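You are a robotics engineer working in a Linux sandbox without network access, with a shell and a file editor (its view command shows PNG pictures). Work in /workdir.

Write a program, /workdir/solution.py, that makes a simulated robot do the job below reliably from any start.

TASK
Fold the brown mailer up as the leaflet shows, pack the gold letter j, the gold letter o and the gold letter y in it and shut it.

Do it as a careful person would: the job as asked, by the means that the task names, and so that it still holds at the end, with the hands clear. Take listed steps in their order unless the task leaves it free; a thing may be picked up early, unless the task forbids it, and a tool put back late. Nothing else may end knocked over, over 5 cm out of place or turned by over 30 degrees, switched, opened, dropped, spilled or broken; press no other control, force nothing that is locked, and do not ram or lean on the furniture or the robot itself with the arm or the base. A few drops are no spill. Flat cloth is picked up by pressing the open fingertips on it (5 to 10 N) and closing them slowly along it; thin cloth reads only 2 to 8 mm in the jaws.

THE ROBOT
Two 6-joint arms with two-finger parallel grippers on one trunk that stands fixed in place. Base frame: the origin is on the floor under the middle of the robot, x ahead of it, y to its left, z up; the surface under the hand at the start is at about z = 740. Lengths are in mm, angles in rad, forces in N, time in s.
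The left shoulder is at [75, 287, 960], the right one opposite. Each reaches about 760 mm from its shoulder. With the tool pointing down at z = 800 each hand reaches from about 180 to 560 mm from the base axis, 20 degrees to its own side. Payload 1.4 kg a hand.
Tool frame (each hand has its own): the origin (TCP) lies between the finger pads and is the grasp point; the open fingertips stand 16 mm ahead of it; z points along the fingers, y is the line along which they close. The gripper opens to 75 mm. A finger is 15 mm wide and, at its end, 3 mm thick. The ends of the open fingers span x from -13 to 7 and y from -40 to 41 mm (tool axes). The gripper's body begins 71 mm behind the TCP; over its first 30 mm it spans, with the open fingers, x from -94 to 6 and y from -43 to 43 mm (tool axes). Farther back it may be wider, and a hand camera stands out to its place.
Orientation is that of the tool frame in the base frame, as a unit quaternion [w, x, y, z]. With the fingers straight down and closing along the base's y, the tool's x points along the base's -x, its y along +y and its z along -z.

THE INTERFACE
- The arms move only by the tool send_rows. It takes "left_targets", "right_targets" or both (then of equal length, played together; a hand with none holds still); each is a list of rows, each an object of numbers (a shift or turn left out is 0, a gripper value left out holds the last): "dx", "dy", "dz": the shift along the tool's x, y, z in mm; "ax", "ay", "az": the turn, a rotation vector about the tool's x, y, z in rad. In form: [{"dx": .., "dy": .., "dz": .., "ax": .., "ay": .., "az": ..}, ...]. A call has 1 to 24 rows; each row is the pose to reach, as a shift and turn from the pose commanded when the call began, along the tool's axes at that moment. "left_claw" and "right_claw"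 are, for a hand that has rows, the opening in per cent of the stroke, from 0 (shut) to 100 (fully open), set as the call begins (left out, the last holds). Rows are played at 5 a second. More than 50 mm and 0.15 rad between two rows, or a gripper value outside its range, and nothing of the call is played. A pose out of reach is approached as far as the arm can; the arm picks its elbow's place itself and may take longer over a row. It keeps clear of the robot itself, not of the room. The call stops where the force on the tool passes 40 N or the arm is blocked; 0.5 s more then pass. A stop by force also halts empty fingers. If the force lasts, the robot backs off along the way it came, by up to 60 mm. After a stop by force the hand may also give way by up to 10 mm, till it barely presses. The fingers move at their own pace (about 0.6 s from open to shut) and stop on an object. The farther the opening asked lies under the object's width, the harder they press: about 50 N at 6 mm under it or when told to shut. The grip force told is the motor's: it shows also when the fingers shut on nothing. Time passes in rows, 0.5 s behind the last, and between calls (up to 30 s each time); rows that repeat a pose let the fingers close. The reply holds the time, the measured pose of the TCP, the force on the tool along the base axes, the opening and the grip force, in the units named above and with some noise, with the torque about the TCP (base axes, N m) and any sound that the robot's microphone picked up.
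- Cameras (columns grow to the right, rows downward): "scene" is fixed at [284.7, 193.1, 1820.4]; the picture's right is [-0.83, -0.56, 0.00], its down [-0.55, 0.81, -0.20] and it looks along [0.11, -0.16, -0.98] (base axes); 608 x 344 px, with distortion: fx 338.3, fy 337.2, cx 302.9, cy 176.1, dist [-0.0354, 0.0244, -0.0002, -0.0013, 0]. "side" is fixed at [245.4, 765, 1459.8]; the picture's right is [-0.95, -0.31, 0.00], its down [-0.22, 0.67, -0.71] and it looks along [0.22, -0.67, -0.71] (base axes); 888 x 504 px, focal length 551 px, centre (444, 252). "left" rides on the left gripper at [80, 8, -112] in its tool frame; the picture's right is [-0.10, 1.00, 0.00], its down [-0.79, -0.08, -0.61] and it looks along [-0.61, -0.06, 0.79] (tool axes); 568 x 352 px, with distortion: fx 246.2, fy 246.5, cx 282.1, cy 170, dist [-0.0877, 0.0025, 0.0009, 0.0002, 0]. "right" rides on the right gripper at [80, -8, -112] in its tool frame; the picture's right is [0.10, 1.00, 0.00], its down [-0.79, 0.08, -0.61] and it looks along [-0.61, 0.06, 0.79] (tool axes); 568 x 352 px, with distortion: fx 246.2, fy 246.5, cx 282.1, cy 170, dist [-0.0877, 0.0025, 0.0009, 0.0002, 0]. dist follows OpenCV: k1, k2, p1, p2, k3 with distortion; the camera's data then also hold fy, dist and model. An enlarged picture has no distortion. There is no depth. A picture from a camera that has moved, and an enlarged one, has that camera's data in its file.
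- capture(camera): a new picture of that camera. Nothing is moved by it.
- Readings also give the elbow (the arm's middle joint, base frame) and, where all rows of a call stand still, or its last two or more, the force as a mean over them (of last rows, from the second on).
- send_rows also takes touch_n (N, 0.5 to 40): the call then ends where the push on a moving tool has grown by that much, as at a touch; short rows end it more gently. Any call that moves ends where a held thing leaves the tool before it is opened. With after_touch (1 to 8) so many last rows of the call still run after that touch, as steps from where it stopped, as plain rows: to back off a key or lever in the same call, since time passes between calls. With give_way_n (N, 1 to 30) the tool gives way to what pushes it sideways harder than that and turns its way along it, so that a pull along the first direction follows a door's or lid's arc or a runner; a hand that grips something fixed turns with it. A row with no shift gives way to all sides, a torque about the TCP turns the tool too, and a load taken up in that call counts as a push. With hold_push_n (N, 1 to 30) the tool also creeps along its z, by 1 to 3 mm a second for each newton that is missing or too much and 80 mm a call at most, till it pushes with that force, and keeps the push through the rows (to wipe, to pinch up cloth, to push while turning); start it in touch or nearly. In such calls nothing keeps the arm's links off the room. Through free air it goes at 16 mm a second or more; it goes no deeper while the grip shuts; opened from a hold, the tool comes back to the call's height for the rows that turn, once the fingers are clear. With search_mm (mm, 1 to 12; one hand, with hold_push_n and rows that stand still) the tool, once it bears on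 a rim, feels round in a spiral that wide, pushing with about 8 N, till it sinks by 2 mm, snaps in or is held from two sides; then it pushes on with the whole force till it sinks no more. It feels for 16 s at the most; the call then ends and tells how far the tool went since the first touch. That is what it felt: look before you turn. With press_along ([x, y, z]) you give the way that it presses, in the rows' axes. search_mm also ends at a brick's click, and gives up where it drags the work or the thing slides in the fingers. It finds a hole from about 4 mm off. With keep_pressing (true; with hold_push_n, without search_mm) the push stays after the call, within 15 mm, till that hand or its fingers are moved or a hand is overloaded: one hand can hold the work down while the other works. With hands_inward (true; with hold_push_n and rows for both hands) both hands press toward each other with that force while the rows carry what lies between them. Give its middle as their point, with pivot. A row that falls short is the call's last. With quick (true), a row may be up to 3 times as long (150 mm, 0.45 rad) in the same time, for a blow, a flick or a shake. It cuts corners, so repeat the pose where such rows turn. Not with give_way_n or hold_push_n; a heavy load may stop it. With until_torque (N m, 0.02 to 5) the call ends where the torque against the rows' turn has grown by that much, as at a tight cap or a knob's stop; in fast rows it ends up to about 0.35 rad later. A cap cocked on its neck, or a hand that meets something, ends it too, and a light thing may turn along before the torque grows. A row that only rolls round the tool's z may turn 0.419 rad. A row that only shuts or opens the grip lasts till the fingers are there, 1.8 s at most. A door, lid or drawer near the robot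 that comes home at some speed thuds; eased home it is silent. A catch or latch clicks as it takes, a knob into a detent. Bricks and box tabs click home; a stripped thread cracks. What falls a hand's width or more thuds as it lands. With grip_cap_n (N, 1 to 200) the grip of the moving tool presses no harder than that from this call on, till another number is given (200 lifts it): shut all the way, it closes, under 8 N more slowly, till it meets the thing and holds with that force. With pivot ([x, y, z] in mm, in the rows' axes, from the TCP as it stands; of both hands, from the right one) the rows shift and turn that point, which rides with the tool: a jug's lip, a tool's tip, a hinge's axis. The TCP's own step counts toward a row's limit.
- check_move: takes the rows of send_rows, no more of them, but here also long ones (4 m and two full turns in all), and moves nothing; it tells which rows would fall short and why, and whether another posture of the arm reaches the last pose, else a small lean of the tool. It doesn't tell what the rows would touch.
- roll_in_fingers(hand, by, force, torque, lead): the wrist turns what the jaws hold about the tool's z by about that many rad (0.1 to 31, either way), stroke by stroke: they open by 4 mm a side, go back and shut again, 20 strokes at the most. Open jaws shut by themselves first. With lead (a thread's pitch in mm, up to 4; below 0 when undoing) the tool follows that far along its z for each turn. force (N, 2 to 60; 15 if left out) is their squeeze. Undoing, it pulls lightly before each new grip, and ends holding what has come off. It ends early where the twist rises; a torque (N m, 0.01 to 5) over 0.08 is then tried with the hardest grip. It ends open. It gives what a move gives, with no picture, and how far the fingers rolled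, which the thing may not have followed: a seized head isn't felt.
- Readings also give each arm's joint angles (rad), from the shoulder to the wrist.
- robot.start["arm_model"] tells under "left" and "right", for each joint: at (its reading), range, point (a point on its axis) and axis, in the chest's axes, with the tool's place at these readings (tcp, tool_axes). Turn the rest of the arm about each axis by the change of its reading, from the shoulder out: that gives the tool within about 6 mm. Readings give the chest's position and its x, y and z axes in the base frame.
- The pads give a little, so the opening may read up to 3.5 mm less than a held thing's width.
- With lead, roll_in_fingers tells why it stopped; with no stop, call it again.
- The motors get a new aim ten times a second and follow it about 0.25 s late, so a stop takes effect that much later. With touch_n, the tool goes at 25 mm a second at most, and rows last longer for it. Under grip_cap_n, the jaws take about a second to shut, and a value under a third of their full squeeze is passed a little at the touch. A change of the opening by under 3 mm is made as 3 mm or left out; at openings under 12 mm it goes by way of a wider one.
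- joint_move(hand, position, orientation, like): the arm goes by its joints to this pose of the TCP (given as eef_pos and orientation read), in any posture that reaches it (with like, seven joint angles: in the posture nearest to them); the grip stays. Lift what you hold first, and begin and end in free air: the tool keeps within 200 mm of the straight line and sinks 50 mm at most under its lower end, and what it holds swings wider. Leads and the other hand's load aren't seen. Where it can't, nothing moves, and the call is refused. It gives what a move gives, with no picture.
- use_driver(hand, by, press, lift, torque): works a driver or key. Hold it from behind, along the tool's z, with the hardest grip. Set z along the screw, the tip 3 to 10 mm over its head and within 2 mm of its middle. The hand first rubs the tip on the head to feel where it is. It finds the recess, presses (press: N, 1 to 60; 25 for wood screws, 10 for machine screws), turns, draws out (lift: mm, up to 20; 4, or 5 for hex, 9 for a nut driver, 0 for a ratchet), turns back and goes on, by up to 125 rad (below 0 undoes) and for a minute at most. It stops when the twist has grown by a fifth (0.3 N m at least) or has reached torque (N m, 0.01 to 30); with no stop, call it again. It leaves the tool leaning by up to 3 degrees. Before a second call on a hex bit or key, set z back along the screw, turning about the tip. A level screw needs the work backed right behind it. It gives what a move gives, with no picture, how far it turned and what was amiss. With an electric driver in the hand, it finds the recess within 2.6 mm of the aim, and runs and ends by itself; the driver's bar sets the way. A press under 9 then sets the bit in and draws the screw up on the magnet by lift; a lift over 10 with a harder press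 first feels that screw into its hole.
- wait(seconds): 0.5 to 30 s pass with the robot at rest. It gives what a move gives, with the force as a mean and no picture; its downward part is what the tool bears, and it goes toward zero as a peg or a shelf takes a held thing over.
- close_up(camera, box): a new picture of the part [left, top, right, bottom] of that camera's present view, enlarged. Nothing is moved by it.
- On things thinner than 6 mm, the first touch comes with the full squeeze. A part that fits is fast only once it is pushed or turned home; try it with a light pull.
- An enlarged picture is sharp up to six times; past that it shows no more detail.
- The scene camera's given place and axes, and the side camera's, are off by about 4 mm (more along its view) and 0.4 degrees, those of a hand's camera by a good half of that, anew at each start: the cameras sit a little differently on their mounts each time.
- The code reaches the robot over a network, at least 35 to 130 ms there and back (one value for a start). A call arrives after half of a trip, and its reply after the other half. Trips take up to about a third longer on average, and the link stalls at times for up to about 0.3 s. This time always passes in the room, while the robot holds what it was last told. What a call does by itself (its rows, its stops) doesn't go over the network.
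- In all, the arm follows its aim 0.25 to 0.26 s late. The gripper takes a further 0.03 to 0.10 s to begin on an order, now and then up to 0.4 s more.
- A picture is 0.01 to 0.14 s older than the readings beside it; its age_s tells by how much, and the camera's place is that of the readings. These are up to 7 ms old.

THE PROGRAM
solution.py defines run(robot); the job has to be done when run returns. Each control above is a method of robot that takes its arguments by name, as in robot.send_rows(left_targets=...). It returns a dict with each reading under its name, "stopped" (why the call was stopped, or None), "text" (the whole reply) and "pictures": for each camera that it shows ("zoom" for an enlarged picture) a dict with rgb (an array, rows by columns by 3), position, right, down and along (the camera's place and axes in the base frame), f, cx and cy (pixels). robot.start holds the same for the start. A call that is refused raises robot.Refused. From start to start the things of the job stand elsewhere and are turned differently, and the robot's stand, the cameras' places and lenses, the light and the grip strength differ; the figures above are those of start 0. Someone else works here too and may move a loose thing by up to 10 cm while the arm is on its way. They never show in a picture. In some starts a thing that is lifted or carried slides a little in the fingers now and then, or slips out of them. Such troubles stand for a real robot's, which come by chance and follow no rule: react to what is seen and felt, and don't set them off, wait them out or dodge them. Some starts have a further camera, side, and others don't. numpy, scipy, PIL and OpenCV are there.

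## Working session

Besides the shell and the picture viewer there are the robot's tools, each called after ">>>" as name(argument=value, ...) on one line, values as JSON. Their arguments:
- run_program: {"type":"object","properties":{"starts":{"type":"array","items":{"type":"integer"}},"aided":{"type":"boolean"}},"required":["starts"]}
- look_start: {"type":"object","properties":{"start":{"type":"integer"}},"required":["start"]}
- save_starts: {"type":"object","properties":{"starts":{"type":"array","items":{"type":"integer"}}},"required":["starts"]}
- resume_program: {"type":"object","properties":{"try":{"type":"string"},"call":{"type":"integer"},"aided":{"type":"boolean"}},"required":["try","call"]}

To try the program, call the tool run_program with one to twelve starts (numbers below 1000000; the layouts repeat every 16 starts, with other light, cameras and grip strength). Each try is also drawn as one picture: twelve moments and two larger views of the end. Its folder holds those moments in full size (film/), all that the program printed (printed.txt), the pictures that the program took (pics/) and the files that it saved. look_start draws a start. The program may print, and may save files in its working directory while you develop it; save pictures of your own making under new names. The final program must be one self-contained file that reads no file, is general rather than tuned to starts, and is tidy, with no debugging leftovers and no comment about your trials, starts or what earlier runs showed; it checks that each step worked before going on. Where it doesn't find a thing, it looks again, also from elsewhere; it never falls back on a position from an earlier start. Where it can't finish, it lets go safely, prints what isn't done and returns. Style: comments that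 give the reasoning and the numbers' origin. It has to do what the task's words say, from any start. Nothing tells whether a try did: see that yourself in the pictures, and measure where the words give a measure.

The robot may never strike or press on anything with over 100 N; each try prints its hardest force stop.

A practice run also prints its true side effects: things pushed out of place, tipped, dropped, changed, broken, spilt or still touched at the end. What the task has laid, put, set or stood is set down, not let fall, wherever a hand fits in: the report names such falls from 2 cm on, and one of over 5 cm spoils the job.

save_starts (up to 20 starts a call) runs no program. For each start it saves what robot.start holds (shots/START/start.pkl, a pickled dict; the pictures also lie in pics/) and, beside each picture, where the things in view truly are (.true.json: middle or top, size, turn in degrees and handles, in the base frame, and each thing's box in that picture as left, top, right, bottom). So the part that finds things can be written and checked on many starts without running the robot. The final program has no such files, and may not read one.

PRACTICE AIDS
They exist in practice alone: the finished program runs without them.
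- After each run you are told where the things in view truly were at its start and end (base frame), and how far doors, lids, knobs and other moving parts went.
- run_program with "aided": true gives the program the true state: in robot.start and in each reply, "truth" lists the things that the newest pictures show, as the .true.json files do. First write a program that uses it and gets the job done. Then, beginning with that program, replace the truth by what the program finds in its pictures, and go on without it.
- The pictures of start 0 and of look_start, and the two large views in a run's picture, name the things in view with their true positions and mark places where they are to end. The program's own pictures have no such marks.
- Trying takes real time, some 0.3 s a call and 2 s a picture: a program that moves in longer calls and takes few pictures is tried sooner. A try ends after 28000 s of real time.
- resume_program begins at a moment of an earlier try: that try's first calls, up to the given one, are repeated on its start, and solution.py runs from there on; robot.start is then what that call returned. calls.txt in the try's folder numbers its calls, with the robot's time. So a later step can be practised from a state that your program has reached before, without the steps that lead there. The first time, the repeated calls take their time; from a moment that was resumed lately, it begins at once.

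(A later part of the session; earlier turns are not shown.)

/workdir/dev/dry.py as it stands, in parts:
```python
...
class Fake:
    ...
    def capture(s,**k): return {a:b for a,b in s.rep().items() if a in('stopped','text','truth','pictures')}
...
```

```bash
cd /workdir/runs && for s in 200 204 206; do echo == $s; awk '{printf "%s:%s%s ", $1, substr($4,1,1), ($4=="send_rows"?"":"("$2")")}' 061_start$s/calls.txt | fold -w 4000 | cut -c1-10; ls 061_start$s/pics | grep png | tr '\n' ' ' | sed 's/.png//g' | cut -c1-1500; echo; done; grep -n -v send_rows 061_start200/calls.txt | awk -F: '{print $2}' | tr '\n' ';' | cut -c900-2600
```

```text
== 200
1:j(1.2) 2
1001.4) 54
000_left 000_right 000_scene 000_side 003_scene 004_zoom 006_left 010_left 014_left 018_left 021_left 025_left 029_left 033_left 035_zoom 037_right 041_right 045_right 049_right 052_right 056_right 060_right 064_right 067_zoom 070_zoom 074_zoom 089_zoom 099_zoom 102_zoom 109_zoom 112_zoom 128_zoom 143_zoom 158_zoom 173_zoom 191_zoom 196_zoom 206_zoom 211_zoom 218_zoom 227_zoom 231_zoom 236_zoom 246_zoom 250_zoom 258_zoom 261_zoom 268_zoom 271_zoom 275_zoom 281_zoom 286_zoom 292_zoom 296_zoom 303_zoom 307_zoom 313_zoom 317_zoom 328_zoom 332_zoom 339_zoom 343_zoom 350_zoom 353_zoom 354_zoom 359_zoom 360_zoom 366_zoom 367_zoom 371_zoom 372_zoom 378_zoom 379_zoom 384_zoom 390_zoom 391_zoom 395_zoom 413_zoom 415_zoom 421_zoom 424_zoom 429_zoom 438_zoom 442_zoom 449_zoom 452_zoom 480_zoom 483_zoom 486_zoom 489_zoom 515_zoom 524_zoom 536_zoom 537_scene 538_zoom 539_zoom 540_zoom 544_right 553_zoom 565_zoom 567_left 574_left 582_zoom 583_zoom 584_scene 585_zoom 587_zoom 588_zoom 589_scene 590_zoom 592_zoom 593_zoom 594_scene 595_zoom 605_zoom 606_scene 607_zoom 611_right 613_zoom 617_left 619_zoom 

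== 204
1:j(1.1) 2
6:c(917.6)
000_left 000_right 000_scene 000_side 003_scene 004_zoom 006_left 010_left 014_left 018_left 022_left 026_left 030_left 034_left 036_zoom 038_right 042_right 046_right 049_right 053_right 057_right 061_right 064_right 067_zoom 070_zoom 074_zoom 089_zoom 099_zoom 102_zoom 109_zoom 112_zoom 128_zoom 143_zoom 158_zoom 173_zoom 190_zoom 195_zoom 204_zoom 208_zoom 215_zoom 224_zoom 227_zoom 233_zoom 239_zoom 242_zoom 252_zoom 257_zoom 264_zoom 268_zoom 274_zoom 277_zoom 281_zoom 288_zoom 292_zoom 298_zoom 303_zoom 309_zoom 313_zoom 324_zoom 328_zoom 335_zoom 339_zoom 340_zoom 341_scene 342_zoom 349_zoom 350_zoom 351_scene 352_zoom 355_zoom 359_zoom 360_zoom 361_scene 362_zoom 368_zoom 369_zoom 373_zoom 374_zoom 375_scene 376_zoom 382_zoom 383_zoom 384_scene 385_zoom 389_zoom 390_zoom 391_scene 392_zoom 409_zoom 412_zoom 418_zoom 421_zoom 425_zoom 426_zoom 427_scene 428_zoom 437_zoom 438_zoom 439_scene 440_zoom 444_zoom 451_zoom 453_zoom 489_zoom 492_zoom 495_zoom 496_zoom 499_zoom 500_zoom 524_zoom 532_zoom 538_zoom 541_zoom 549_zoom 552_zoom 553_zoom 556_left 559_scene 560_zoom 561_zoom 562_zoom 564_zoom 572_zoom 573_scene 574_zoom 575_zoom 576_zoom 580_right 589_zoom 590_zoom 591_scene 592_zoom 605_zoom 608_zoom 609_zoom 612_left 614_scene 615_zoom 616_zoom 617_zoom 619_zoom 620_zoom 629_zoom 632_zoom 633_zoom 636_left 638_scene 639_zoom 640_zoom 641_zoom 643_zoom 651_zoom 652_scene 653_zoom 654_zoom 655_zoom 659_right 667_zoom 668_zoom 669_scene 670_zoom 680_zoom 683_zoom 684_z

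== 206
1:j(1.2) 2
000_left 000_right 000_scene 000_side 003_scene 004_zoom 006_left 010_left 014_left 018_left 021_left 025_left 029_left 032_left 035_zoom 037_right 041_right 045_right 049_right 052_right 056_right 059_right 063_right 066_zoom 069_zoom 073_zoom 088_zoom 098_zoom 101_zoom 108_zoom 112_zoom 127_zoom 142_zoom 157_zoom 172_zoom 194_zoom 198_zoom 208_zoom 214_zoom 220_zoom 229_zoom 233_zoom 239_zoom 245_zoom 248_zoom 258_zoom 262_zoom 270_zoom 273_zoom 280_zoom 283_zoom 287_zoom 293_zoom 298_zoom 304_zoom 308_zoom 315_zoom 319_zoom 325_zoom 329_zoom 340_zoom 344_zoom 351_zoom 355_zoom 362_zoom 364_zoom 393_zoom 395_zoom 399_zoom 400_zoom 401_scene 402_zoom 408_zoom 409_zoom 410_scene 411_zoom 417_zoom 419_zoom 425_zoom 428_zoom 433_zoom 442_zoom 446_zoom 453_zoom 456_zoom 469_zoom 472_zoom 479_zoom 482_zoom 486_zoom 495_zoom 499_zoom 507_zoom 509_zoom 522_zoom 526_zoom 530_zoom 531_zoom 532_scene 533_zoom 539_zoom 545_zoom 

 320.1 s close_up;176 329.8 s close_up;182 340.7 s close_up;190 359.6 s close_up;194 368.6 s close_up;198 375.1 s close_up;207 397.8 s close_up;211 405.8 s close_up;218 424.7 s close_up;221 429.7 s close_up;227 438.4 s close_up;230 442.1 s close_up;234 449.3 s close_up;240 457.6 s close_up;244 465.1 s close_up;250 473.0 s close_up;254 480.7 s close_up;260 488.9 s close_up;264 495.8 s close_up;270 504.0 s close_up;274 511.0 s close_up;284 529.1 s close_up;288 537.6 s close_up;294 545.6 s close_up;298 553.4 s close_up;305 562.4 s close_up;308 568.7 s close_up;309 569.1 s close_up;313 575.3 s close_up;314 575.9 s close_up;320 583.9 s close_up;321 584.4 s close_up;325 591.9 s close_up;326 592.4 s close_up;332 601.1 s close_up;333 601.7 s close_up;337 609.0 s close_up;343 617.3 s close_up;344 617.9 s close_up;348 624.7 s close_up;365 654.1 s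 close_up;367 658.2 s close_up;373 666.2 s close_up;376 669.2 s close_up;380 676.4 s close_up;389 694.1 s close_up;393 701.8 s close_up;400 711.4 s close_up;402 716.3 s close_up;429 763.7 s close_up;432 768.8 s close_up;435 773.3 s close_up;438 780.2 s close_up;462 823.7 s joint_move;463 823.7 s close_up;470 834.1 s joint_move;472 835.1 s close_up;483 856.4 s close_up;484 857.1 s capture;485 857.2 s close_up;486 857.2 s close_up;487 857.3 s close_up;490 889.3 s wait;491 889.4 s capture;499 905.1 s close_up;511 929.9 s close_up;512 931.2 s wait;513 931.3 s capture;518 956.9 s wait;519 956.9 s capture;527 978.6 s close_up;528 979.1 s close_up;529 979.8 s capture;530 979.9 s close_up;532 991.9 s close_up;533 992.5 s close_up;534 993.2 s capture;535 993.3 s close_up;537 1000.5 s close_up;538 1001.0 s close_up;539 1001.4 s capture;540 1001.5 s cl
```

```bash
cd /workdir/runs && sed -n 262,330p 060_start162/calls.txt | awk '{printf "%s:%s:%s ", $1,$2,substr($4,1,2)}' | cut -c1-700; echo; grep -E "^(25|26|27|28|29)[0-9] " 060_start162/log.txt | cut -c1-170; for s in 200 204 206; do echo; echo == $s; sed -n 240,400p 061_start$s/calls.txt | awk '{printf "%s%s ", ($4=="send_rows"?"":$1":"),substr($4,1,1)}'; done
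```

```text
262:496.6:se 263:497.8:se 264:499.3:se 265:502.7:se 266:503.5:se 267:504.6:se 268:505.6:se 269:507.8:se 270:509.1:se 271:509.1:cl 272:510.4:se 273:512.7:se 274:517.3:se 275:517.3:cl 276:520.5:se 277:521.8:se 278:523.0:se 279:524.1:se 280:524.9:se 281:525.0:cl 282:526.1:se 283:527.2:se 284:529.7:se 285:533.5:se 286:533.5:cl 287:536.3:se 288:537.5:se 289:538.5:se 290:539.4:se 291:541.0:se 292:542.7:se 293:542.8:cl 294:547.0:se 295:547.0:cl 296:552.5:se 297:554.6:se 298:555.8:se 299:557.0:se 300:558.1:se 301:559.5:se 302:560.6:se 303:561.6:se 304:563.4:se 305:564.5:se 306:565.9:se 307:567.5:se 308:569.0:se 309:569.8:se 310:571.2:se 311:573.1:se 312:574.7:se 313:575.9:se 314:577.0:se 315:578.2:s

250 wall 32+47 lean 16 l [-45.  96.  47.] F [-2.  1.  3.] w 2.2 box[409. 187.  21.] t0 Lfe=91 F=79
251   seen 80 l [-45.  96.  47.] F [-2.  1.  3.] w 2.2 
260 wall 38+48 lean 20 l [-39.  96.  44.] F [-2.  1.  4.] w 2.2 box[409. 186.  21.] t0 Lfe=91 F=86
261   seen 86 l [-38.  97.  44.] F [-2.  1.  4.] w 2.2 
265 front held r [ -8. -69.  73.] F [-3. -1. 10.] w 62.4 box[409. 186.  21.] t0 Rfe=89 F=86
268 front up 11 r [ -0. -69.  71.] F [-2. -0. 10.] w 62.2 box[409. 186.  21.] t0 Rfe=89 F=92
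274 wall 0+72 lean -19 l [ 60. 100.  53.] F [3. 2. 3.] w 2.2 box[405. 187.  24.] t0 Lbe=90 B=69
275  look moved [-4.3  4.1  2.7] err [-0.8  0.1 -0.2] share 1.00 201
275   seen 69 l [69. 93. 53.] F [3. 2. 3.] w 2.2 
285 wall 27+61 lean -6 l [44. 93. 47.] F [ 1. -1.  4.] w 2.2 box[402. 187.  25.] t0 Lbe=90 B=86
286   seen 86 l [43. 92. 47.] F [ 1. -1.  4.] w 2.2 
289 both held 11 r [ -2. -69.  66.] F [ 3.  0. 14.] w 62.0 box[402. 187.  25.] t0 Rbe=92 Rfe=89 B=86
292 helper off l [ 35. 245. 156.] F [ 1. -1.  0.] w 30.4 box[402. 187.  25.] t0 B=86 F=87 Lid=-0
293  look moved [-2.2  0.7 -0.6] err [-2.6  1.1 -0.4] share 0.97 209
293   seen 92 85 l [ 35. 245. 156.] F [ 1. -1.  0.] w 30.4 
295  look moved [-0.  -0.   0.1] err [-2.6  1.1 -0.3] share 1.00 235
296 up l [-22. 108.  65.] F [ 1.  0. -1.] w 6.4 box[402. 186.  25.] t0 Lt=-1 Lo=86 Li=19
297  r 25.5 phi -3 l [-24. 121.  93.] F [-0.  1. -2.] w 44.4 Lt=0 Li=19 Lo=85
298  r 31.3 phi 23 l [-24. 107.  95.] F [-1.  1.  0.] w 44.4 Lt=5 Li=24 Lo=90
299  r 30.5 phi 47 l [-24.  98.  88.] F [-1.  3.  2.] w 44.2 Lt=16 Li=39 Lo=90

== 200
240:c s s s 244:c s s s s s 250:c s s s 254:c s s s s s 260:c s s s 264:c s s s s s 270:c s s s 274:c s s s s s s s s s 284:c s s s 288:c s s s s s 294:c s s s 298:c s s s s s s 305:c s s 308:c 309:c s s s 313:c 314:c s s s s s 320:c 321:c s s s 325:c 326:c s s s s s 332:c 333:c s s s 337:c s s s s s 343:c 344:c s s s 348:c s s s s s s s s s s s s s s s s 365:c s 367:c s s s s s 373:c s s 376:c s s s 380:c s s s s s s s s 389:c s s s 393:c s s s s s s 400:c 
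== 204
240:c s s s s s 246:c s s s 250:c s s s s s 256:c s s s 260:c s s s s s 266:c s s s 270:c s s s s s s s s s 280:c s s s 284:c s s s s s 290:c s s s 294:c 295:c 296:c 297:c s s s s s s 304:c 305:c 306:c 307:c s s 310:c s s s 314:c 315:c 316:c 317:c s s s s s 323:c 324:c s s s 328:c 329:c 330:c 331:c s s s s s 337:c 338:c 339:c 340:c s s s 344:c 345:c 346:c 347:c s s s s s s s s s s s s s s s s 364:c s 366:c s s s s s 372:c s s 375:c s s s 379:c 380:c 381:c 382:c s s s s s s s s 391:c 392:c 393:c 394:c s s s 398:c s s 
== 206
s s 242:c s s s 246:c s s s s s 252:c s s s 256:c s s s s s 262:c s s s 266:c s s s s s 272:c s s s 276:c s s s s s 282:c s s s 286:c s s s s s s s s s 296:c s s s 300:c s s s s s 306:c s s s 310:c s s s s s s 317:c s 319:c s s s s s s s s s s s s s s s s s s s s s s 342:j s s 345:j 346:c s 348:c s s s 352:c 353:c 354:c 355:c s s s s s 361:c 362:c 363:c 364:c s s s s s 370:c s 372:c s s s s s 378:c s s 381:c s s s 385:c s s s s s s s s 394:c s s s 398:c s s 
```

```bash
cd /workdir && cat > solution.py <<'EOF'
def run(robot):
    r = robot.start
    r2 = robot.capture(camera="scene")
    for t in r2.get("truth") or r.get("truth") or []:
        n = t["name"].replace("brown mailer ", "")
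        if "now" in t and abs(t["now"]) > 3:
            print(n, round(t["now"]), end="; ")
        if t["name"] == "brown mailer":
            print("box", [round(x) for x in t["centre"]], round(t["yaw"] + 90, 1), t["tilt"], end="; ")
    print()
    for h in ("left", "right"):
        print(h, r.get(h + "_eef_pos"), r.get(h + "_orientation"), r.get(h + "_wrist_force"), r.get(h + "_width"))
EOF
```

```text
(no output)
```

>>> resume_program(try="061_start200", call=297, aided=true)

```text
start 200: the program ran to its end; ended at 553 s after 1 calls; force stops 0; side effects: joy box left back ear is still touched; joy box right front ear is still touched; picture: runs/062_start200/film.png
truly, at the start (base frame, mm): brown mailer middle [385.0, 253.0, 741.0], turned -107.0 degrees; gold letter j middle [399.0, -76.0, 757.0], turned 93.0 degrees; brown mailer inside top [389.0, 252.0, 743.0], turned -107.0 degrees; gold letter o middle [487.0, -72.0, 757.0], turned 93.0 degrees; gold letter y middle [574.0, -67.0, 757.0], turned 93.0 degrees; brown mailer front wall middle [290.0, 281.0, 741.0], turned to 0.0 degrees (shut 90.0, open 0.0); brown mailer back wall middle [480.0, 224.0, 741.0], turned to -0.0 degrees (shut 90.0, open 0.0); brown mailer right outer wall middle [345.0, 123.0, 741.0], turned to 0.0 degrees (shut 90.0, open 0.0); brown mailer right front ear middle [256.0, 164.0, 741.0], turned to -0.0 degrees (shut 90.0, open 0.0); brown mailer right back ear middle [443.0, 107.0, 741.0], turned to 0.0 degrees (shut 90.0, open 0.0); brown mailer right wall top middle [333.0, 84.0, 741.0], turned to 0.0 degrees (shut 90.0, open 0.0); brown mailer left outer wall middle [425.0, 383.0, 741.0], turned to 0.0 degrees (shut 90.0, open 0.0);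 brown mailer left front ear middle [327.0, 398.0, 741.0], turned to -0.0 degrees (shut 90.0, open 0.0); brown mailer left back ear middle [514.0, 341.0, 741.0], turned to 0.0 degrees (shut 90.0, open 0.0); brown mailer right inner wall middle [322.0, 45.0, 741.0], turned to 0.0 degrees (shut 90.0, open 0.0); brown mailer left wall top middle [437.0, 422.0, 741.0], turned to 0.0 degrees (shut 90.0, open 0.0)
truly, at the end (base frame, mm): brown mailer middle [404.0, 197.0, 741.0], turned -66.0 degrees; gold letter j middle [399.0, -76.0, 757.0], turned 93.0 degrees; brown mailer inside top [408.0, 199.0, 743.0], turned -66.0 degrees; gold letter o middle [487.0, -72.0, 757.0], turned 93.0 degrees; gold letter y middle [574.0, -67.0, 757.0], turned 93.0 degrees; brown mailer left back ear middle [400.0, 299.0, 779.0], turned to 90.0 degrees (shut 90.0, open 0.0); brown mailer left outer wall middle [354.0, 314.0, 765.0], turned to 39.2 degrees (shut 90.0, open 0.0); brown mailer right back ear middle [476.0, 124.0, 779.0], turned to 88.7 degrees (shut 90.0, open 0.0); brown mailer right front ear middle [413.0, 96.0, 777.0], turned to 87.4 degrees (shut 90.0, open 0.0); brown mailer left front ear middle [337.0, 272.0, 777.0], turned to 89.2 degrees (shut 90.0, open 0.0); brown mailer left wall top middle [341.0, 343.0, 791.0], turned to 1.1 degrees (shut 90.0, open 0.0); brown mailer right lid wing middle [516.0, 120.0, 876.0], turned to 0.2 degrees (shut 90.0, open 0.0); brown mailer left lid wing middle [424.0, 331.0, 876.0], turned to 0.1 degrees (shut 90.0, open 0.0); brown mailer right outer wall middle [458.0, 74.0, 752.0], turned to 16.9 degrees (shut 90.0, open 0.0); brown mailer left inner wall middle [332.0, 363.0, 825.0], turned to 19.4 degrees (shut 90.0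, open 0.0); brown mailer back wall middle [463.0, 223.0, 779.0], turned to 86.0 degrees (shut 90.0, open 0.0)
truly, parts that move: brown mailer front wall turns from 90 (shut) to 0 (open) degrees: 0 at the start, 0 to 92.2 on the way, 92.2 at the end; brown mailer back wall turns from 90 (shut) to 0 (open) degrees: -0 at the start, -0.1 to 86 on the way, 86 at the end; brown mailer right outer wall turns from 90 (shut) to 0 (open) degrees: 0 at the start, -0.1 to 50.9 on the way, 16.9 at the end; brown mailer right front ear turns from 90 (shut) to 0 (open) degrees: -0 at the start, -0 to 171.7 on the way, 87.4 at the end; brown mailer right back ear turns from 90 (shut) to 0 (open) degrees: 0 at the start, 0 to 171.5 on the way, 88.7 at the end; brown mailer right wall top turns from 90 (shut) to 0 (open) degrees: 0 at the start, -2.9 to 9.5 on the way, 0.6 at the end; brown mailer left outer wall turns from 90 (shut) to 0 (open) degrees: 0 at the start, -0.1 to 92.9 on the way, 39.2 at the end; brown mailer left front ear turns from 90 (shut) to 0 (open) degrees: -0 at the start, -0 to 172 on the way, 89.2 at the end
box [404, 197, 741] 24.0 0; left back ear 90; left outer wall 39; right back ear 89; right front ear 87; left front ear 89; right outer wall 17; left inner wall 19; back wall 86; 
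left [384.2, 286.4, 824.4] [0.513, -0.189, 0.834, 0.072] [1.1, -0.4, 4.3] 2.4
right [435.4, 126.5, 827.0] [-0.205, 0.506, 0.799, 0.253] [-2.3, -1.9, 9.0] 61.7
```

>>> resume_program(try="061_start200", call=299, aided=true)

```text
start 200: the program ran to its end; ended at 556 s after 1 calls; force stops 0; side effects: joy box left back ear is still touched; joy box right front ear is still touched; joy box right back ear is still touched; picture: runs/063_start200/film.png
truly, at the start (base frame, mm): brown mailer middle [385.0, 253.0, 741.0], turned -107.0 degrees; gold letter j middle [399.0, -76.0, 757.0], turned 93.0 degrees; brown mailer inside top [389.0, 252.0, 743.0], turned -107.0 degrees; gold letter o middle [487.0, -72.0, 757.0], turned 93.0 degrees; gold letter y middle [574.0, -67.0, 757.0], turned 93.0 degrees; brown mailer front wall middle [290.0, 281.0, 741.0], turned to 0.0 degrees (shut 90.0, open 0.0); brown mailer back wall middle [480.0, 224.0, 741.0], turned to -0.0 degrees (shut 90.0, open 0.0); brown mailer right outer wall middle [345.0, 123.0, 741.0], turned to 0.0 degrees (shut 90.0, open 0.0); brown mailer right front ear middle [256.0, 164.0, 741.0], turned to -0.0 degrees (shut 90.0, open 0.0); brown mailer right back ear middle [443.0, 107.0, 741.0], turned to 0.0 degrees (shut 90.0, open 0.0); brown mailer right wall top middle [333.0, 84.0, 741.0], turned to 0.0 degrees (shut 90.0, open 0.0); brown mailer left outer wall middle [425.0, 383.0, 741.0], turned to 0.0 degrees (shut 90.0, open 0.0); brown mailer left front ear middle [327.0, 398.0, 741.0], turned to -0.0 degrees (shut 90.0, open 0.0); brown mailer left back ear middle [514.0, 341.0, 741.0], turned to 0.0 degrees (shut 90.0, open 0.0); brown mailer right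 inner wall middle [322.0, 45.0, 741.0], turned to 0.0 degrees (shut 90.0, open 0.0); brown mailer left wall top middle [437.0, 422.0, 741.0], turned to 0.0 degrees (shut 90.0, open 0.0)
truly, at the end (base frame, mm): brown mailer middle [404.0, 197.0, 741.0], turned -66.0 degrees; gold letter j middle [399.0, -76.0, 757.0], turned 93.0 degrees; brown mailer inside top [408.0, 199.0, 743.0], turned -66.0 degrees; gold letter o middle [487.0, -72.0, 757.0], turned 93.0 degrees; gold letter y middle [574.0, -67.0, 757.0], turned 93.0 degrees; brown mailer left back ear middle [400.0, 299.0, 779.0], turned to 90.0 degrees (shut 90.0, open 0.0); brown mailer left outer wall middle [353.0, 314.0, 765.0], turned to 39.2 degrees (shut 90.0, open 0.0); brown mailer right back ear middle [474.0, 128.0, 779.0], turned to 98.0 degrees (shut 90.0, open 0.0); brown mailer right front ear middle [403.0, 93.0, 783.0], turned to 89.7 degrees (shut 90.0, open 0.0); brown mailer left wall top middle [341.0, 343.0, 791.0], turned to 1.0 degrees (shut 90.0, open 0.0); brown mailer left front ear middle [327.0, 268.0, 783.0], turned to 89.2 degrees (shut 90.0, open 0.0); brown mailer left lid wing middle [424.0, 331.0, 876.0], turned to 0.1 degrees (shut 90.0, open 0.0); brown mailer right lid wing middle [516.0, 120.0, 876.0], turned to 0.2 degrees (shut 90.0, open 0.0); brown mailer right outer wall middle [458.0, 74.0, 752.0], turned to 16.9 degrees (shut 90.0, open 0.0); brown mailer left inner wall middle [332.0, 363.0, 825.0], turned to 19.3 degrees (shut 90.0, open 0.0); brown mailer back wall middle [463.0, 223.0, 779.0], turned to 86.0 degrees (shut 90.0, open 0.0)
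truly, parts that move: brown mailer front wall turns from 90 (shut) to 0 (open) degrees: 0 at the start, 0 to 92.2 on the way, 92.2 at the end; brown mailer back wall turns from 90 (shut) to 0 (open) degrees: -0 at the start, -0 to 86 on the way, 86 at the end; brown mailer right outer wall turns from 90 (shut) to 0 (open) degrees: 0 at the start, 0 to 16.9 on the way, 16.9 at the end; brown mailer right front ear turns from 90 (shut) to 0 (open) degrees: -0 at the start, -0 to 89.7 on the way, 89.7 at the end; brown mailer right back ear turns from 90 (shut) to 0 (open) degrees: 0 at the start, 0 to 98 on the way, 98 at the end; brown mailer right wall top turns from 90 (shut) to 0 (open) degrees: 0 at the start, 0 to 0 on the way, 0 at the end; brown mailer left outer wall turns from 90 (shut) to 0 (open) degrees: 0 at the start, 0 to 39.2 on the way, 39.2 at the end; brown mailer left front ear turns from 90 (shut) to 0 (open) degrees: -0 at the start, -0 to 89.2 on the way, 89.2 at the end
box [404, 197, 741] 24.0 0; left back ear 90; left outer wall 39; right back ear 98; right front ear 90; left front ear 89; right outer wall 17; left inner wall 19; back wall 86; 
left [384.1, 286.4, 824.4] [0.513, -0.189, 0.834, 0.072] [1.0, -0.8, 3.9] 2.4
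right [432.0, 131.6, 823.4] [-0.264, 0.503, 0.804, 0.176] [-2.4, -2.5, 11.7] 61.7
```

>>> resume_program(try="061_start200", call=304, aided=true)

```text
start 200: the program ran to its end; ended at 562 s after 1 calls; force stops 0; side effects: joy box right front ear is still touched; joy box right back ear is still touched; picture: runs/064_start200/film.png
truly, at the start (base frame, mm): brown mailer middle [385.0, 253.0, 741.0], turned -107.0 degrees; gold letter j middle [399.0, -76.0, 757.0], turned 93.0 degrees; brown mailer inside top [389.0, 252.0, 743.0], turned -107.0 degrees; gold letter o middle [487.0, -72.0, 757.0], turned 93.0 degrees; gold letter y middle [574.0, -67.0, 757.0], turned 93.0 degrees; brown mailer front wall middle [290.0, 281.0, 741.0], turned to 0.0 degrees (shut 90.0, open 0.0); brown mailer back wall middle [480.0, 224.0, 741.0], turned to -0.0 degrees (shut 90.0, open 0.0); brown mailer right outer wall middle [345.0, 123.0, 741.0], turned to 0.0 degrees (shut 90.0, open 0.0); brown mailer right front ear middle [256.0, 164.0, 741.0], turned to -0.0 degrees (shut 90.0, open 0.0); brown mailer right back ear middle [443.0, 107.0, 741.0], turned to 0.0 degrees (shut 90.0, open 0.0); brown mailer right wall top middle [333.0, 84.0, 741.0], turned to 0.0 degrees (shut 90.0, open 0.0); brown mailer left outer wall middle [425.0, 383.0, 741.0], turned to 0.0 degrees (shut 90.0, open 0.0); brown mailer left front ear middle [327.0, 398.0, 741.0], turned to -0.0 degrees (shut 90.0, open 0.0); brown mailer left back ear middle [514.0, 341.0, 741.0], turned to 0.0 degrees (shut 90.0, open 0.0); brown mailer right inner wall middle [322.0, 45.0, 741.0], turned to 0.0 degrees (shut 90.0, open 0.0); brown mailer left wall top middle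 [437.0, 422.0, 741.0], turned to 0.0 degrees (shut 90.0, open 0.0)
truly, at the end (base frame, mm): brown mailer middle [404.0, 197.0, 741.0], turned -66.0 degrees; gold letter j middle [399.0, -76.0, 757.0], turned 93.0 degrees; brown mailer inside top [408.0, 199.0, 743.0], turned -66.0 degrees; gold letter o middle [487.0, -72.0, 757.0], turned 93.0 degrees; gold letter y middle [574.0, -67.0, 757.0], turned 93.0 degrees; brown mailer right back ear middle [474.0, 129.0, 780.0], turned to 99.1 degrees (shut 90.0, open 0.0); brown mailer right front ear middle [403.0, 93.0, 783.0], turned to 89.9 degrees (shut 90.0, open 0.0); brown mailer right lid wing middle [516.0, 120.0, 876.0], turned to 0.2 degrees (shut 90.0, open 0.0); brown mailer right outer wall middle [458.0, 74.0, 752.0], turned to 16.9 degrees (shut 90.0, open 0.0); brown mailer back wall middle [463.0, 223.0, 779.0], turned to 85.9 degrees (shut 90.0, open 0.0); brown mailer left inner wall middle [332.0, 363.0, 825.0], turned to 19.3 degrees (shut 90.0, open 0.0); brown mailer lid middle [470.0, 226.0, 876.0], turned to -0.3 degrees (shut 90.0, open 0.0); brown mailer front wall middle [340.0, 169.0, 778.0], turned to 76.9 degrees (shut 90.0, open 0.0); brown mailer right wall top middle [474.0, 38.0, 764.0], turned to 0.6 degrees (shut 90.0, open 0.0); brown mailer right inner wall middle [487.0, 8.0, 787.0], turned to 18.9 degrees (shut 90.0, open 0.0); brown mailer left lid wing middle [424.0, 331.0, 876.0], turned to 0.1 degrees (shut 90.0, open 0.0)
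truly, parts that move: brown mailer front wall turns from 90 (shut) to 0 (open) degrees: 0 at the start, 0 to 92.2 on the way, 76.9 at the end; brown mailer back wall turns from 90 (shut) to 0 (open) degrees: -0 at the start, -0 to 86 on the way, 85.9 at the end; brown mailer right outer wall turns from 90 (shut) to 0 (open) degrees: 0 at the start, 0 to 16.9 on the way, 16.9 at the end; brown mailer right front ear turns from 90 (shut) to 0 (open) degrees: -0 at the start, -0 to 89.9 on the way, 89.9 at the end; brown mailer right back ear turns from 90 (shut) to 0 (open) degrees: 0 at the start, 0 to 99.1 on the way, 99.1 at the end; brown mailer right wall top turns from 90 (shut) to 0 (open) degrees: 0 at the start, 0 to 0.6 on the way, 0.6 at the end; brown mailer left outer wall turns from 90 (shut) to 0 (open) degrees: 0 at the start, 0 to 39.2 on the way, 39.2 at the end; brown mailer left front ear turns from 90 (shut) to 0 (open) degrees: -0 at the start, -0 to 89.2 on the way, 89.2 at the end
box [404, 197, 741] 24.0 0; right back ear 99; right front ear 90; right outer wall 17; back wall 86; left inner wall 19; front wall 77; right inner wall 19; 
left [314.0, 453.7, 940.2] [0.496, -0.163, 0.844, 0.123] [0.2, 0.5, -1.3] 30.2
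right [432.4, 131.9, 823.3] [-0.265, 0.498, 0.806, 0.179] [-0.1, -1.9, 12.8] 61.4
```

```bash
cd /workdir/runs && sed -n 317,346p 061_start206/calls.txt | awk '{printf "%s:%.1f(%s) ", $1,$2-p,substr($4,1,2); p=$2}'; echo; sed -n 293,330p 060_start162/calls.txt | awk '{printf "%s:%.1f(%s) ", $1,$2-p,substr($4,1,2); p=$2}'; echo; grep -E "^(29[6-9]|3[0-2][0-9]) " 060_start162/log.txt | cut -c1-120; cat 061_start206/printed.txt
```

```text
317:586.6(cl) 318:4.7(se) 319:0.1(cl) 320:5.6(se) 321:2.2(se) 322:1.2(se) 323:1.2(se) 324:1.0(se) 325:1.2(se) 326:1.0(se) 327:1.2(se) 328:1.4(se) 329:1.1(se) 330:1.3(se) 331:1.8(se) 332:1.4(se) 333:0.8(se) 334:1.6(se) 335:2.0(se) 336:1.4(se) 337:2.2(se) 338:1.2(se) 339:2.2(se) 340:1.6(se) 341:3.1(se) 342:0.8(jo) 343:5.6(se) 344:0.9(se) 345:0.8(jo) 346:0.1(cl) 
293:542.8(cl) 294:4.2(se) 295:0.0(cl) 296:5.5(se) 297:2.1(se) 298:1.2(se) 299:1.2(se) 300:1.1(se) 301:1.4(se) 302:1.1(se) 303:1.0(se) 304:1.8(se) 305:1.1(se) 306:1.4(se) 307:1.6(se) 308:1.5(se) 309:0.8(se) 310:1.4(se) 311:1.9(se) 312:1.6(se) 313:1.2(se) 314:1.1(se) 315:1.2(se) 316:1.6(se) 317:0.9(se) 318:1.8(se) 319:1.1(se) 320:2.2(se) 321:5.6(se) 322:0.9(se) 323:0.8(jo) 324:3.1(se) 325:0.7(jo) 326:0.1(cl) 327:3.6(se) 328:0.8(se) 329:0.0(cl) 330:2.0(se) 
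296 up l [-22. 108.  65.] F [ 1.  0. -1.] w 6.4 box[402. 186.  25.] t0 Lt=-1 Lo=86 Li=19
297  r 25.5 phi -3 l [-24. 121.  93.] F [-0.  1. -2.] w 44.4 Lt=0 Li=19 Lo=85
298  r 31.3 phi 23 l [-24. 107.  95.] F [-1.  1.  0.] w 44.4 Lt=5 Li=24 Lo=90
299  r 30.5 phi 47 l [-24.  98.  88.] F [-1.  3.  2.] w 44.2 Lt=16 Li=39 Lo=90
300  r 30.5 phi 73 l [-24.  91.  77.] F [1. 2. 4.] w 44.4 Lt=42 Li=43 Lo=90
301  r 34.1 phi 102 l [-23.  87.  61.] F [0. 1. 3.] w 44.6 Lt=75 Lo=90 Li=42
302  r 35.1 phi 130 l [-22.  94.  48.] F [-0.  0.  3.] w 44.8 Lt=96 Lo=89 Li=48
303  r 37.4 phi 138 l [-22.  96.  43.] F [-1. -0.  1.] w 44.8 Lt=96 Lo=89 Li=57
303 == kept roll1 t=562 box[402. 185.  26.] t0 Lfe=90 Lt=96 Lo=89 Li=57 Rbe=94 Rfe=91 Lbe=90 Ro=18 B=86 F=88
307 seat b0 N12 j l [20. 93. 24.] bank -0 F [-10.   1.  29.] w 8.4 90.0 70.7 109.4 t0
308 seat b14 N21 j l [25. 84. 20.] bank 6 F [-7. 13. 30.] w 11.2 90.4 77.2 103.1 t0
309  * heard: click, click | | stopped in row 1 (left hand): the force on the tool passed its limit at 40 N (the reading
311 seat b14 N21 j13 l [24. 85. 13.] bank 9 F [-0.  4. 20.] w 15.6 90.3 81.4 98.9 t0
312 seat b2 N21 j17 l [27. 81. 14.] bank -1 F [-2. -3. 16.] w 17.0 89.6 89.4 90.1 t0
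313 seat b5 N31 j l [26. 83. 12.] bank 1 F [-3. -0. 25.] w 17.2 89.6 91.2 89.0 t0
314 seat b-2 N31 j l [25. 83. 12.] bank -3 F [-2. -4. 22.] w 16.8 89.6 91.3 88.2 t0
315 seat b4 N31 j l [26. 84. 12.] bank 0 F [-4.  1. 25.] w 17.4 90.0 91.3 88.2 t0
326  look moved [  6.4 -12.6  -1.8] err [-0.1 -0.9 -0.1] share 0.98 315
326 survey [410. 178.  23.] Lo=93/90
326 == kept build_left_wall t=597 box[410. 179.  23.] t0 Lt=91 Lfe=90 Lo=90 Li=88 Lbe=90
Setback in raising front and back and locking the left wall: the left hand is blocked.
Setback in raising front and back and locking the left wall: the mailer has been moved.
Setback in raising front and back and locking the left wall: the flap does not come up.
Setback in raising front and back and locking the left wall: the flap does not come up.
Setback in raising front and back and locking the left wall: the mailer has been moved.
Stopped: raising front and back and locking the left wall did not work in five attempts.  Not done: raising front and back and locking the left wall; locking the right wall; packing the letters; folding the lid's wings in; folding the tuck flap; shutting the lid.
```

>>> resume_program(try="061_start206", call=327, aided=true)

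```text
start 206: the program ran to its end; ended at 606 s after 1 calls; force stops 0; side effects: joy box left roll is still touched; joy box right front ear is still touched; joy box right back ear is still touched; picture: runs/065_start206/film.png
truly, at the start (base frame, mm): brown mailer middle [394.0, 278.0, 741.0], turned -77.0 degrees; gold letter j middle [557.0, -138.0, 757.0], turned 165.0 degrees; brown mailer inside top [398.0, 278.0, 743.0], turned -77.0 degrees; gold letter o middle [580.0, -53.0, 757.0], turned 165.0 degrees; gold letter y middle [602.0, 32.0, 757.0], turned 165.0 degrees; brown mailer front wall middle [297.0, 256.0, 741.0], turned to 0.0 degrees (shut 90.0, open 0.0); brown mailer right front ear middle [325.0, 136.0, 741.0], turned to -0.0 degrees (shut 90.0, open 0.0); brown mailer right outer wall middle [424.0, 145.0, 741.0], turned to 0.0 degrees (shut 90.0, open 0.0); brown mailer left front ear middle [271.0, 376.0, 741.0], turned to -0.0 degrees (shut 90.0, open 0.0); brown mailer right wall top middle [433.0, 105.0, 741.0], turned to 0.0 degrees (shut 90.0, open 0.0); brown mailer back wall middle [490.0, 299.0, 741.0], turned to -0.0 degrees (shut 90.0, open 0.0); brown mailer left outer wall middle [364.0, 410.0, 741.0], turned to 0.0 degrees (shut 90.0, open 0.0); brown mailer right back ear middle [516.0, 179.0, 741.0], turned to 0.0 degrees (shut 90.0, open 0.0); brown mailer right inner wall middle [441.0, 66.0, 741.0], turned to 0.0 degrees (shut 90.0, open 0.0); brown mailer left wall top middle [355.0, 450.0, 741.0], turned to 0.0 degrees (shut 90.0, open 0.0); brown mailer left back ear middle [462.0, 419.0, 741.0], turned to 0.0 degrees (shut 90.0, open 0.0)
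truly, at the end (base frame, mm): brown mailer middle [400.0, 184.0, 741.0], turned -65.0 degrees; gold letter j middle [557.0, -138.0, 757.0], turned 165.0 degrees; brown mailer inside top [403.0, 185.0, 743.0], turned -65.0 degrees; gold letter o middle [580.0, -53.0, 757.0], turned 165.0 degrees; gold letter y middle [602.0, 32.0, 757.0], turned 165.0 degrees; brown mailer left wall top middle [360.0, 269.0, 816.0], turned to 93.8 degrees (shut 90.0, open 0.0); brown mailer left outer wall middle [358.0, 272.0, 779.0], turned to 90.6 degrees (shut 90.0, open 0.0); brown mailer right front ear middle [404.0, 90.0, 778.0], turned to 108.1 degrees (shut 90.0, open 0.0); brown mailer right back ear middle [471.0, 114.0, 779.0], turned to 93.7 degrees (shut 90.0, open 0.0); brown mailer left front ear middle [330.0, 251.0, 778.0], turned to 100.2 degrees (shut 90.0, open 0.0); brown mailer left inner wall middle [376.0, 235.0, 803.0], turned to 16.1 degrees (shut 90.0, open 0.0); brown mailer left back ear middle [394.0, 280.0, 779.0], turned to 100.5 degrees (shut 90.0, open 0.0); brown mailer left lid wing middle [412.0, 317.0, 876.0], turned to -0.3 degrees (shut 90.0, open 0.0); brown mailer right outer wall middle [456.0, 62.0, 753.0], turned to 17.9 degrees (shut 90.0, open 0.0); brown mailer right lid wing middle [510.0, 108.0, 876.0], turned to 0.3 degrees (shut 90.0, open 0.0); brown mailer front wall middle [343.0, 157.0, 779.0], turned to 89.1 degrees (shut 90.0, open 0.0)
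truly, parts that move: brown mailer front wall turns from 90 (shut) to 0 (open) degrees: 0 at the start, 0 to 92.2 on the way, 89.1 at the end; brown mailer right front ear turns from 90 (shut) to 0 (open) degrees: -0 at the start, -0 to 172 on the way, 108.1 at the end; brown mailer right outer wall turns from 90 (shut) to 0 (open) degrees: 0 at the start, -0.1 to 51.1 on the way, 17.9 at the end; brown mailer left front ear turns from 90 (shut) to 0 (open) degrees: -0 at the start, -0 to 172 on the way, 100.2 at the end; brown mailer right wall top turns from 90 (shut) to 0 (open) degrees: 0 at the start, -0.9 to 9.3 on the way, 0.8 at the end; brown mailer back wall turns from 90 (shut) to 0 (open) degrees: -0 at the start, -0.3 to 87.3 on the way, 87.2 at the end; brown mailer left outer wall turns from 90 (shut) to 0 (open) degrees: 0 at the start, -0.1 to 92.3 on the way, 90.6 at the end; brown mailer right back ear turns from 90 (shut) to 0 (open) degrees: 0 at the start, 0 to 157.5 on the way, 93.7 at the end
box [400, 184, 741] 25.0 0; left wall top 94; left outer wall 91; right front ear 108; right back ear 94; left front ear 100; left inner wall 16; left back ear 100; right outer wall 18; front wall 89; 
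left [342.6, 286.3, 829.4] [0.185, -0.212, 0.953, -0.112] [-5.5, 9.5, 19.2] 43.9
right [425.2, 124.4, 829.0] [-0.275, 0.55, 0.764, 0.194] [1.3, -1.5, 13.5] 62.4
```

>>> resume_program(try="061_start206", call=332, aided=true)

```text
start 206: the program ran to its end; ended at 613 s after 1 calls; force stops 2, the hardest at 47 N; side effects: joy box left roll is still touched; joy box left inner is still touched; joy box right front ear is still touched; joy box right back ear is still touched; picture: runs/066_start206/film.png
truly, at the start (base frame, mm): brown mailer middle [394.0, 278.0, 741.0], turned -77.0 degrees; gold letter j middle [557.0, -138.0, 757.0], turned 165.0 degrees; brown mailer inside top [398.0, 278.0, 743.0], turned -77.0 degrees; gold letter o middle [580.0, -53.0, 757.0], turned 165.0 degrees; gold letter y middle [602.0, 32.0, 757.0], turned 165.0 degrees; brown mailer front wall middle [297.0, 256.0, 741.0], turned to 0.0 degrees (shut 90.0, open 0.0); brown mailer right front ear middle [325.0, 136.0, 741.0], turned to -0.0 degrees (shut 90.0, open 0.0); brown mailer right outer wall middle [424.0, 145.0, 741.0], turned to 0.0 degrees (shut 90.0, open 0.0); brown mailer left front ear middle [271.0, 376.0, 741.0], turned to -0.0 degrees (shut 90.0, open 0.0); brown mailer right wall top middle [433.0, 105.0, 741.0], turned to 0.0 degrees (shut 90.0, open 0.0); brown mailer back wall middle [490.0, 299.0, 741.0], turned to -0.0 degrees (shut 90.0, open 0.0); brown mailer left outer wall middle [364.0, 410.0, 741.0], turned to 0.0 degrees (shut 90.0, open 0.0); brown mailer right back ear middle [516.0, 179.0, 741.0], turned to 0.0 degrees (shut 90.0, open 0.0); brown mailer right inner wall middle [441.0, 66.0, 741.0], turned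 to 0.0 degrees (shut 90.0, open 0.0); brown mailer left wall top middle [355.0, 450.0, 741.0], turned to 0.0 degrees (shut 90.0, open 0.0); brown mailer left back ear middle [462.0, 419.0, 741.0], turned to 0.0 degrees (shut 90.0, open 0.0)
truly, at the end (base frame, mm): brown mailer middle [401.0, 182.0, 741.0], turned -65.0 degrees; gold letter j middle [557.0, -138.0, 757.0], turned 165.0 degrees; brown mailer inside top [404.0, 184.0, 743.0], turned -65.0 degrees; gold letter o middle [580.0, -53.0, 757.0], turned 165.0 degrees; gold letter y middle [602.0, 32.0, 757.0], turned 165.0 degrees; brown mailer left wall top middle [361.0, 266.0, 818.0], turned to 64.6 degrees (shut 90.0, open 0.0); brown mailer left outer wall middle [360.0, 270.0, 779.0], turned to 91.5 degrees (shut 90.0, open 0.0); brown mailer left front ear middle [325.0, 246.0, 782.0], turned to 99.6 degrees (shut 90.0, open 0.0); brown mailer left inner wall middle [378.0, 231.0, 825.0], turned to 15.5 degrees (shut 90.0, open 0.0); brown mailer right back ear middle [481.0, 110.0, 782.0], turned to 80.8 degrees (shut 90.0, open 0.0); brown mailer right front ear middle [403.0, 78.0, 782.0], turned to 89.8 degrees (shut 90.0, open 0.0); brown mailer left back ear middle [400.0, 282.0, 782.0], turned to 99.3 degrees (shut 90.0, open 0.0); brown mailer right outer wall middle [457.0, 60.0, 753.0], turned to 18.0 degrees (shut 90.0, open 0.0); brown mailer back wall middle [463.0, 211.0, 778.0], turned to 78.7 degrees (shut 90.0, open 0.0); brown mailer left lid wing middle [432.0, 324.0, 874.0], turned to -0.3 degrees (shut 90.0, open 0.0); brown mailer front wall middle [338.0, 153.0, 778.0], turned to 78.4 degrees (shut 90.0, open 0.0)
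truly, parts that move: brown mailer front wall turns from 90 (shut) to 0 (open) degrees: 0 at the start, 0 to 89.2 on the way, 78.4 at the end; brown mailer right front ear turns from 90 (shut) to 0 (open) degrees: -0 at the start, -0 to 108.2 on the way, 89.8 at the end; brown mailer right outer wall turns from 90 (shut) to 0 (open) degrees: 0 at the start, 0 to 18 on the way, 18 at the end; brown mailer left front ear turns from 90 (shut) to 0 (open) degrees: -0 at the start, -0 to 101.3 on the way, 99.6 at the end; brown mailer right wall top turns from 90 (shut) to 0 (open) degrees: 0 at the start, 0 to 0 on the way, 0 at the end; brown mailer back wall turns from 90 (shut) to 0 (open) degrees: -0 at the start, -0 to 88.1 on the way, 78.7 at the end; brown mailer left outer wall turns from 90 (shut) to 0 (open) degrees: 0 at the start, 0 to 91.5 on the way, 91.5 at the end; brown mailer right back ear turns from 90 (shut) to 0 (open) degrees: 0 at the start, 0 to 93.7 on the way, 80.8 at the end
box [401, 182, 741] 25.0 0; left wall top 65; left outer wall 92; left front ear 100; left inner wall 16; right back ear 81; right front ear 90; right outer wall 18; back wall 79; front wall 78; 
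left [343.8, 285.7, 833.9] [0.206, -0.211, 0.949, -0.11] [-0.9, 1.4, 4.2] 44.4
right [428.4, 124.9, 828.7] [-0.268, 0.559, 0.761, 0.194] [3.6, 2.1, 13.7] 62.2
```

>>> resume_program(try="061_start206", call=323, aided=true)

```text
start 206: the program ran to its end; ended at 602 s after 1 calls; force stops 0; side effects: joy box left roll is still touched; joy box left inner is still touched; joy box right front ear is still touched; joy box right back ear is still touched; picture: runs/067_start206/film.png
truly, at the start (base frame, mm): brown mailer middle [394.0, 278.0, 741.0], turned -77.0 degrees; gold letter j middle [557.0, -138.0, 757.0], turned 165.0 degrees; brown mailer inside top [398.0, 278.0, 743.0], turned -77.0 degrees; gold letter o middle [580.0, -53.0, 757.0], turned 165.0 degrees; gold letter y middle [602.0, 32.0, 757.0], turned 165.0 degrees; brown mailer front wall middle [297.0, 256.0, 741.0], turned to 0.0 degrees (shut 90.0, open 0.0); brown mailer right front ear middle [325.0, 136.0, 741.0], turned to -0.0 degrees (shut 90.0, open 0.0); brown mailer right outer wall middle [424.0, 145.0, 741.0], turned to 0.0 degrees (shut 90.0, open 0.0); brown mailer left front ear middle [271.0, 376.0, 741.0], turned to -0.0 degrees (shut 90.0, open 0.0); brown mailer right wall top middle [433.0, 105.0, 741.0], turned to 0.0 degrees (shut 90.0, open 0.0); brown mailer back wall middle [490.0, 299.0, 741.0], turned to -0.0 degrees (shut 90.0, open 0.0); brown mailer left outer wall middle [364.0, 410.0, 741.0], turned to 0.0 degrees (shut 90.0, open 0.0); brown mailer right back ear middle [516.0, 179.0, 741.0], turned to 0.0 degrees (shut 90.0, open 0.0); brown mailer right inner wall middle [441.0, 66.0, 741.0], turned to 0.0 degrees (shut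 90.0, open 0.0); brown mailer left wall top middle [355.0, 450.0, 741.0], turned to 0.0 degrees (shut 90.0, open 0.0); brown mailer left back ear middle [462.0, 419.0, 741.0], turned to 0.0 degrees (shut 90.0, open 0.0)
truly, at the end (base frame, mm): brown mailer middle [397.0, 190.0, 743.0], turned -66.0 degrees; gold letter j middle [557.0, -138.0, 757.0], turned 165.0 degrees; brown mailer inside top [401.0, 192.0, 745.0], turned -66.0 degrees; gold letter o middle [580.0, -53.0, 757.0], turned 165.0 degrees; gold letter y middle [602.0, 32.0, 757.0], turned 165.0 degrees; brown mailer left wall top middle [359.0, 278.0, 824.0], turned to 7.8 degrees (shut 90.0, open 0.0); brown mailer left inner wall middle [366.0, 261.0, 860.0], turned to 18.6 degrees (shut 90.0, open 0.0); brown mailer right front ear middle [403.0, 93.0, 778.0], turned to 99.2 degrees (shut 90.0, open 0.0); brown mailer right back ear middle [469.0, 116.0, 779.0], turned to 87.3 degrees (shut 90.0, open 0.0); brown mailer left front ear middle [328.0, 262.0, 782.0], turned to 90.4 degrees (shut 90.0, open 0.0); brown mailer left outer wall middle [358.0, 279.0, 783.0], turned to 90.4 degrees (shut 90.0, open 0.0); brown mailer left back ear middle [392.0, 290.0, 782.0], turned to 90.9 degrees (shut 90.0, open 0.0); brown mailer right outer wall middle [452.0, 67.0, 752.0], turned to 17.9 degrees (shut 90.0, open 0.0); brown mailer right lid wing middle [507.0, 110.0, 876.0], turned to 0.3 degrees (shut 90.0, open 0.0); brown mailer left lid wing middle [413.0, 320.0, 880.0], turned to 0.1 degrees (shut 90.0, open 0.0); brown mailer front wall middle [341.0, 164.0, 780.0], turned to 89.0 degrees (shut 90.0, open 0.0)
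truly, parts that move: brown mailer front wall turns from 90 (shut) to 0 (open) degrees: 0 at the start, 0 to 92.2 on the way, 89 at the end; brown mailer right front ear turns from 90 (shut) to 0 (open) degrees: -0 at the start, -0 to 172 on the way, 99.2 at the end; brown mailer right outer wall turns from 90 (shut) to 0 (open) degrees: 0 at the start, -0.1 to 51.1 on the way, 17.9 at the end; brown mailer left front ear turns from 90 (shut) to 0 (open) degrees: -0 at the start, -0 to 172 on the way, 90.4 at the end; brown mailer right wall top turns from 90 (shut) to 0 (open) degrees: 0 at the start, -0.9 to 9.3 on the way, 0.8 at the end; brown mailer back wall turns from 90 (shut) to 0 (open) degrees: -0 at the start, -0.3 to 87.3 on the way, 87.2 at the end; brown mailer left outer wall turns from 90 (shut) to 0 (open) degrees: 0 at the start, -0.1 to 92.3 on the way, 90.4 at the end; brown mailer right back ear turns from 90 (shut) to 0 (open) degrees: 0 at the start, 0 to 157.5 on the way, 87.3 at the end
box [397, 190, 743] 24.0 1; left wall top 8; left inner wall 19; right front ear 99; right back ear 87; left front ear 90; left outer wall 90; left back ear 91; right outer wall 18; front wall 89; 
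left [324.8, 293.7, 839.3] [0.181, -0.209, 0.952, -0.133] [-3.3, 6.1, 1.4] 43.9
right [424.4, 124.9, 829.6] [-0.276, 0.55, 0.764, 0.194] [0.7, -2.6, 13.1] 62.5
```

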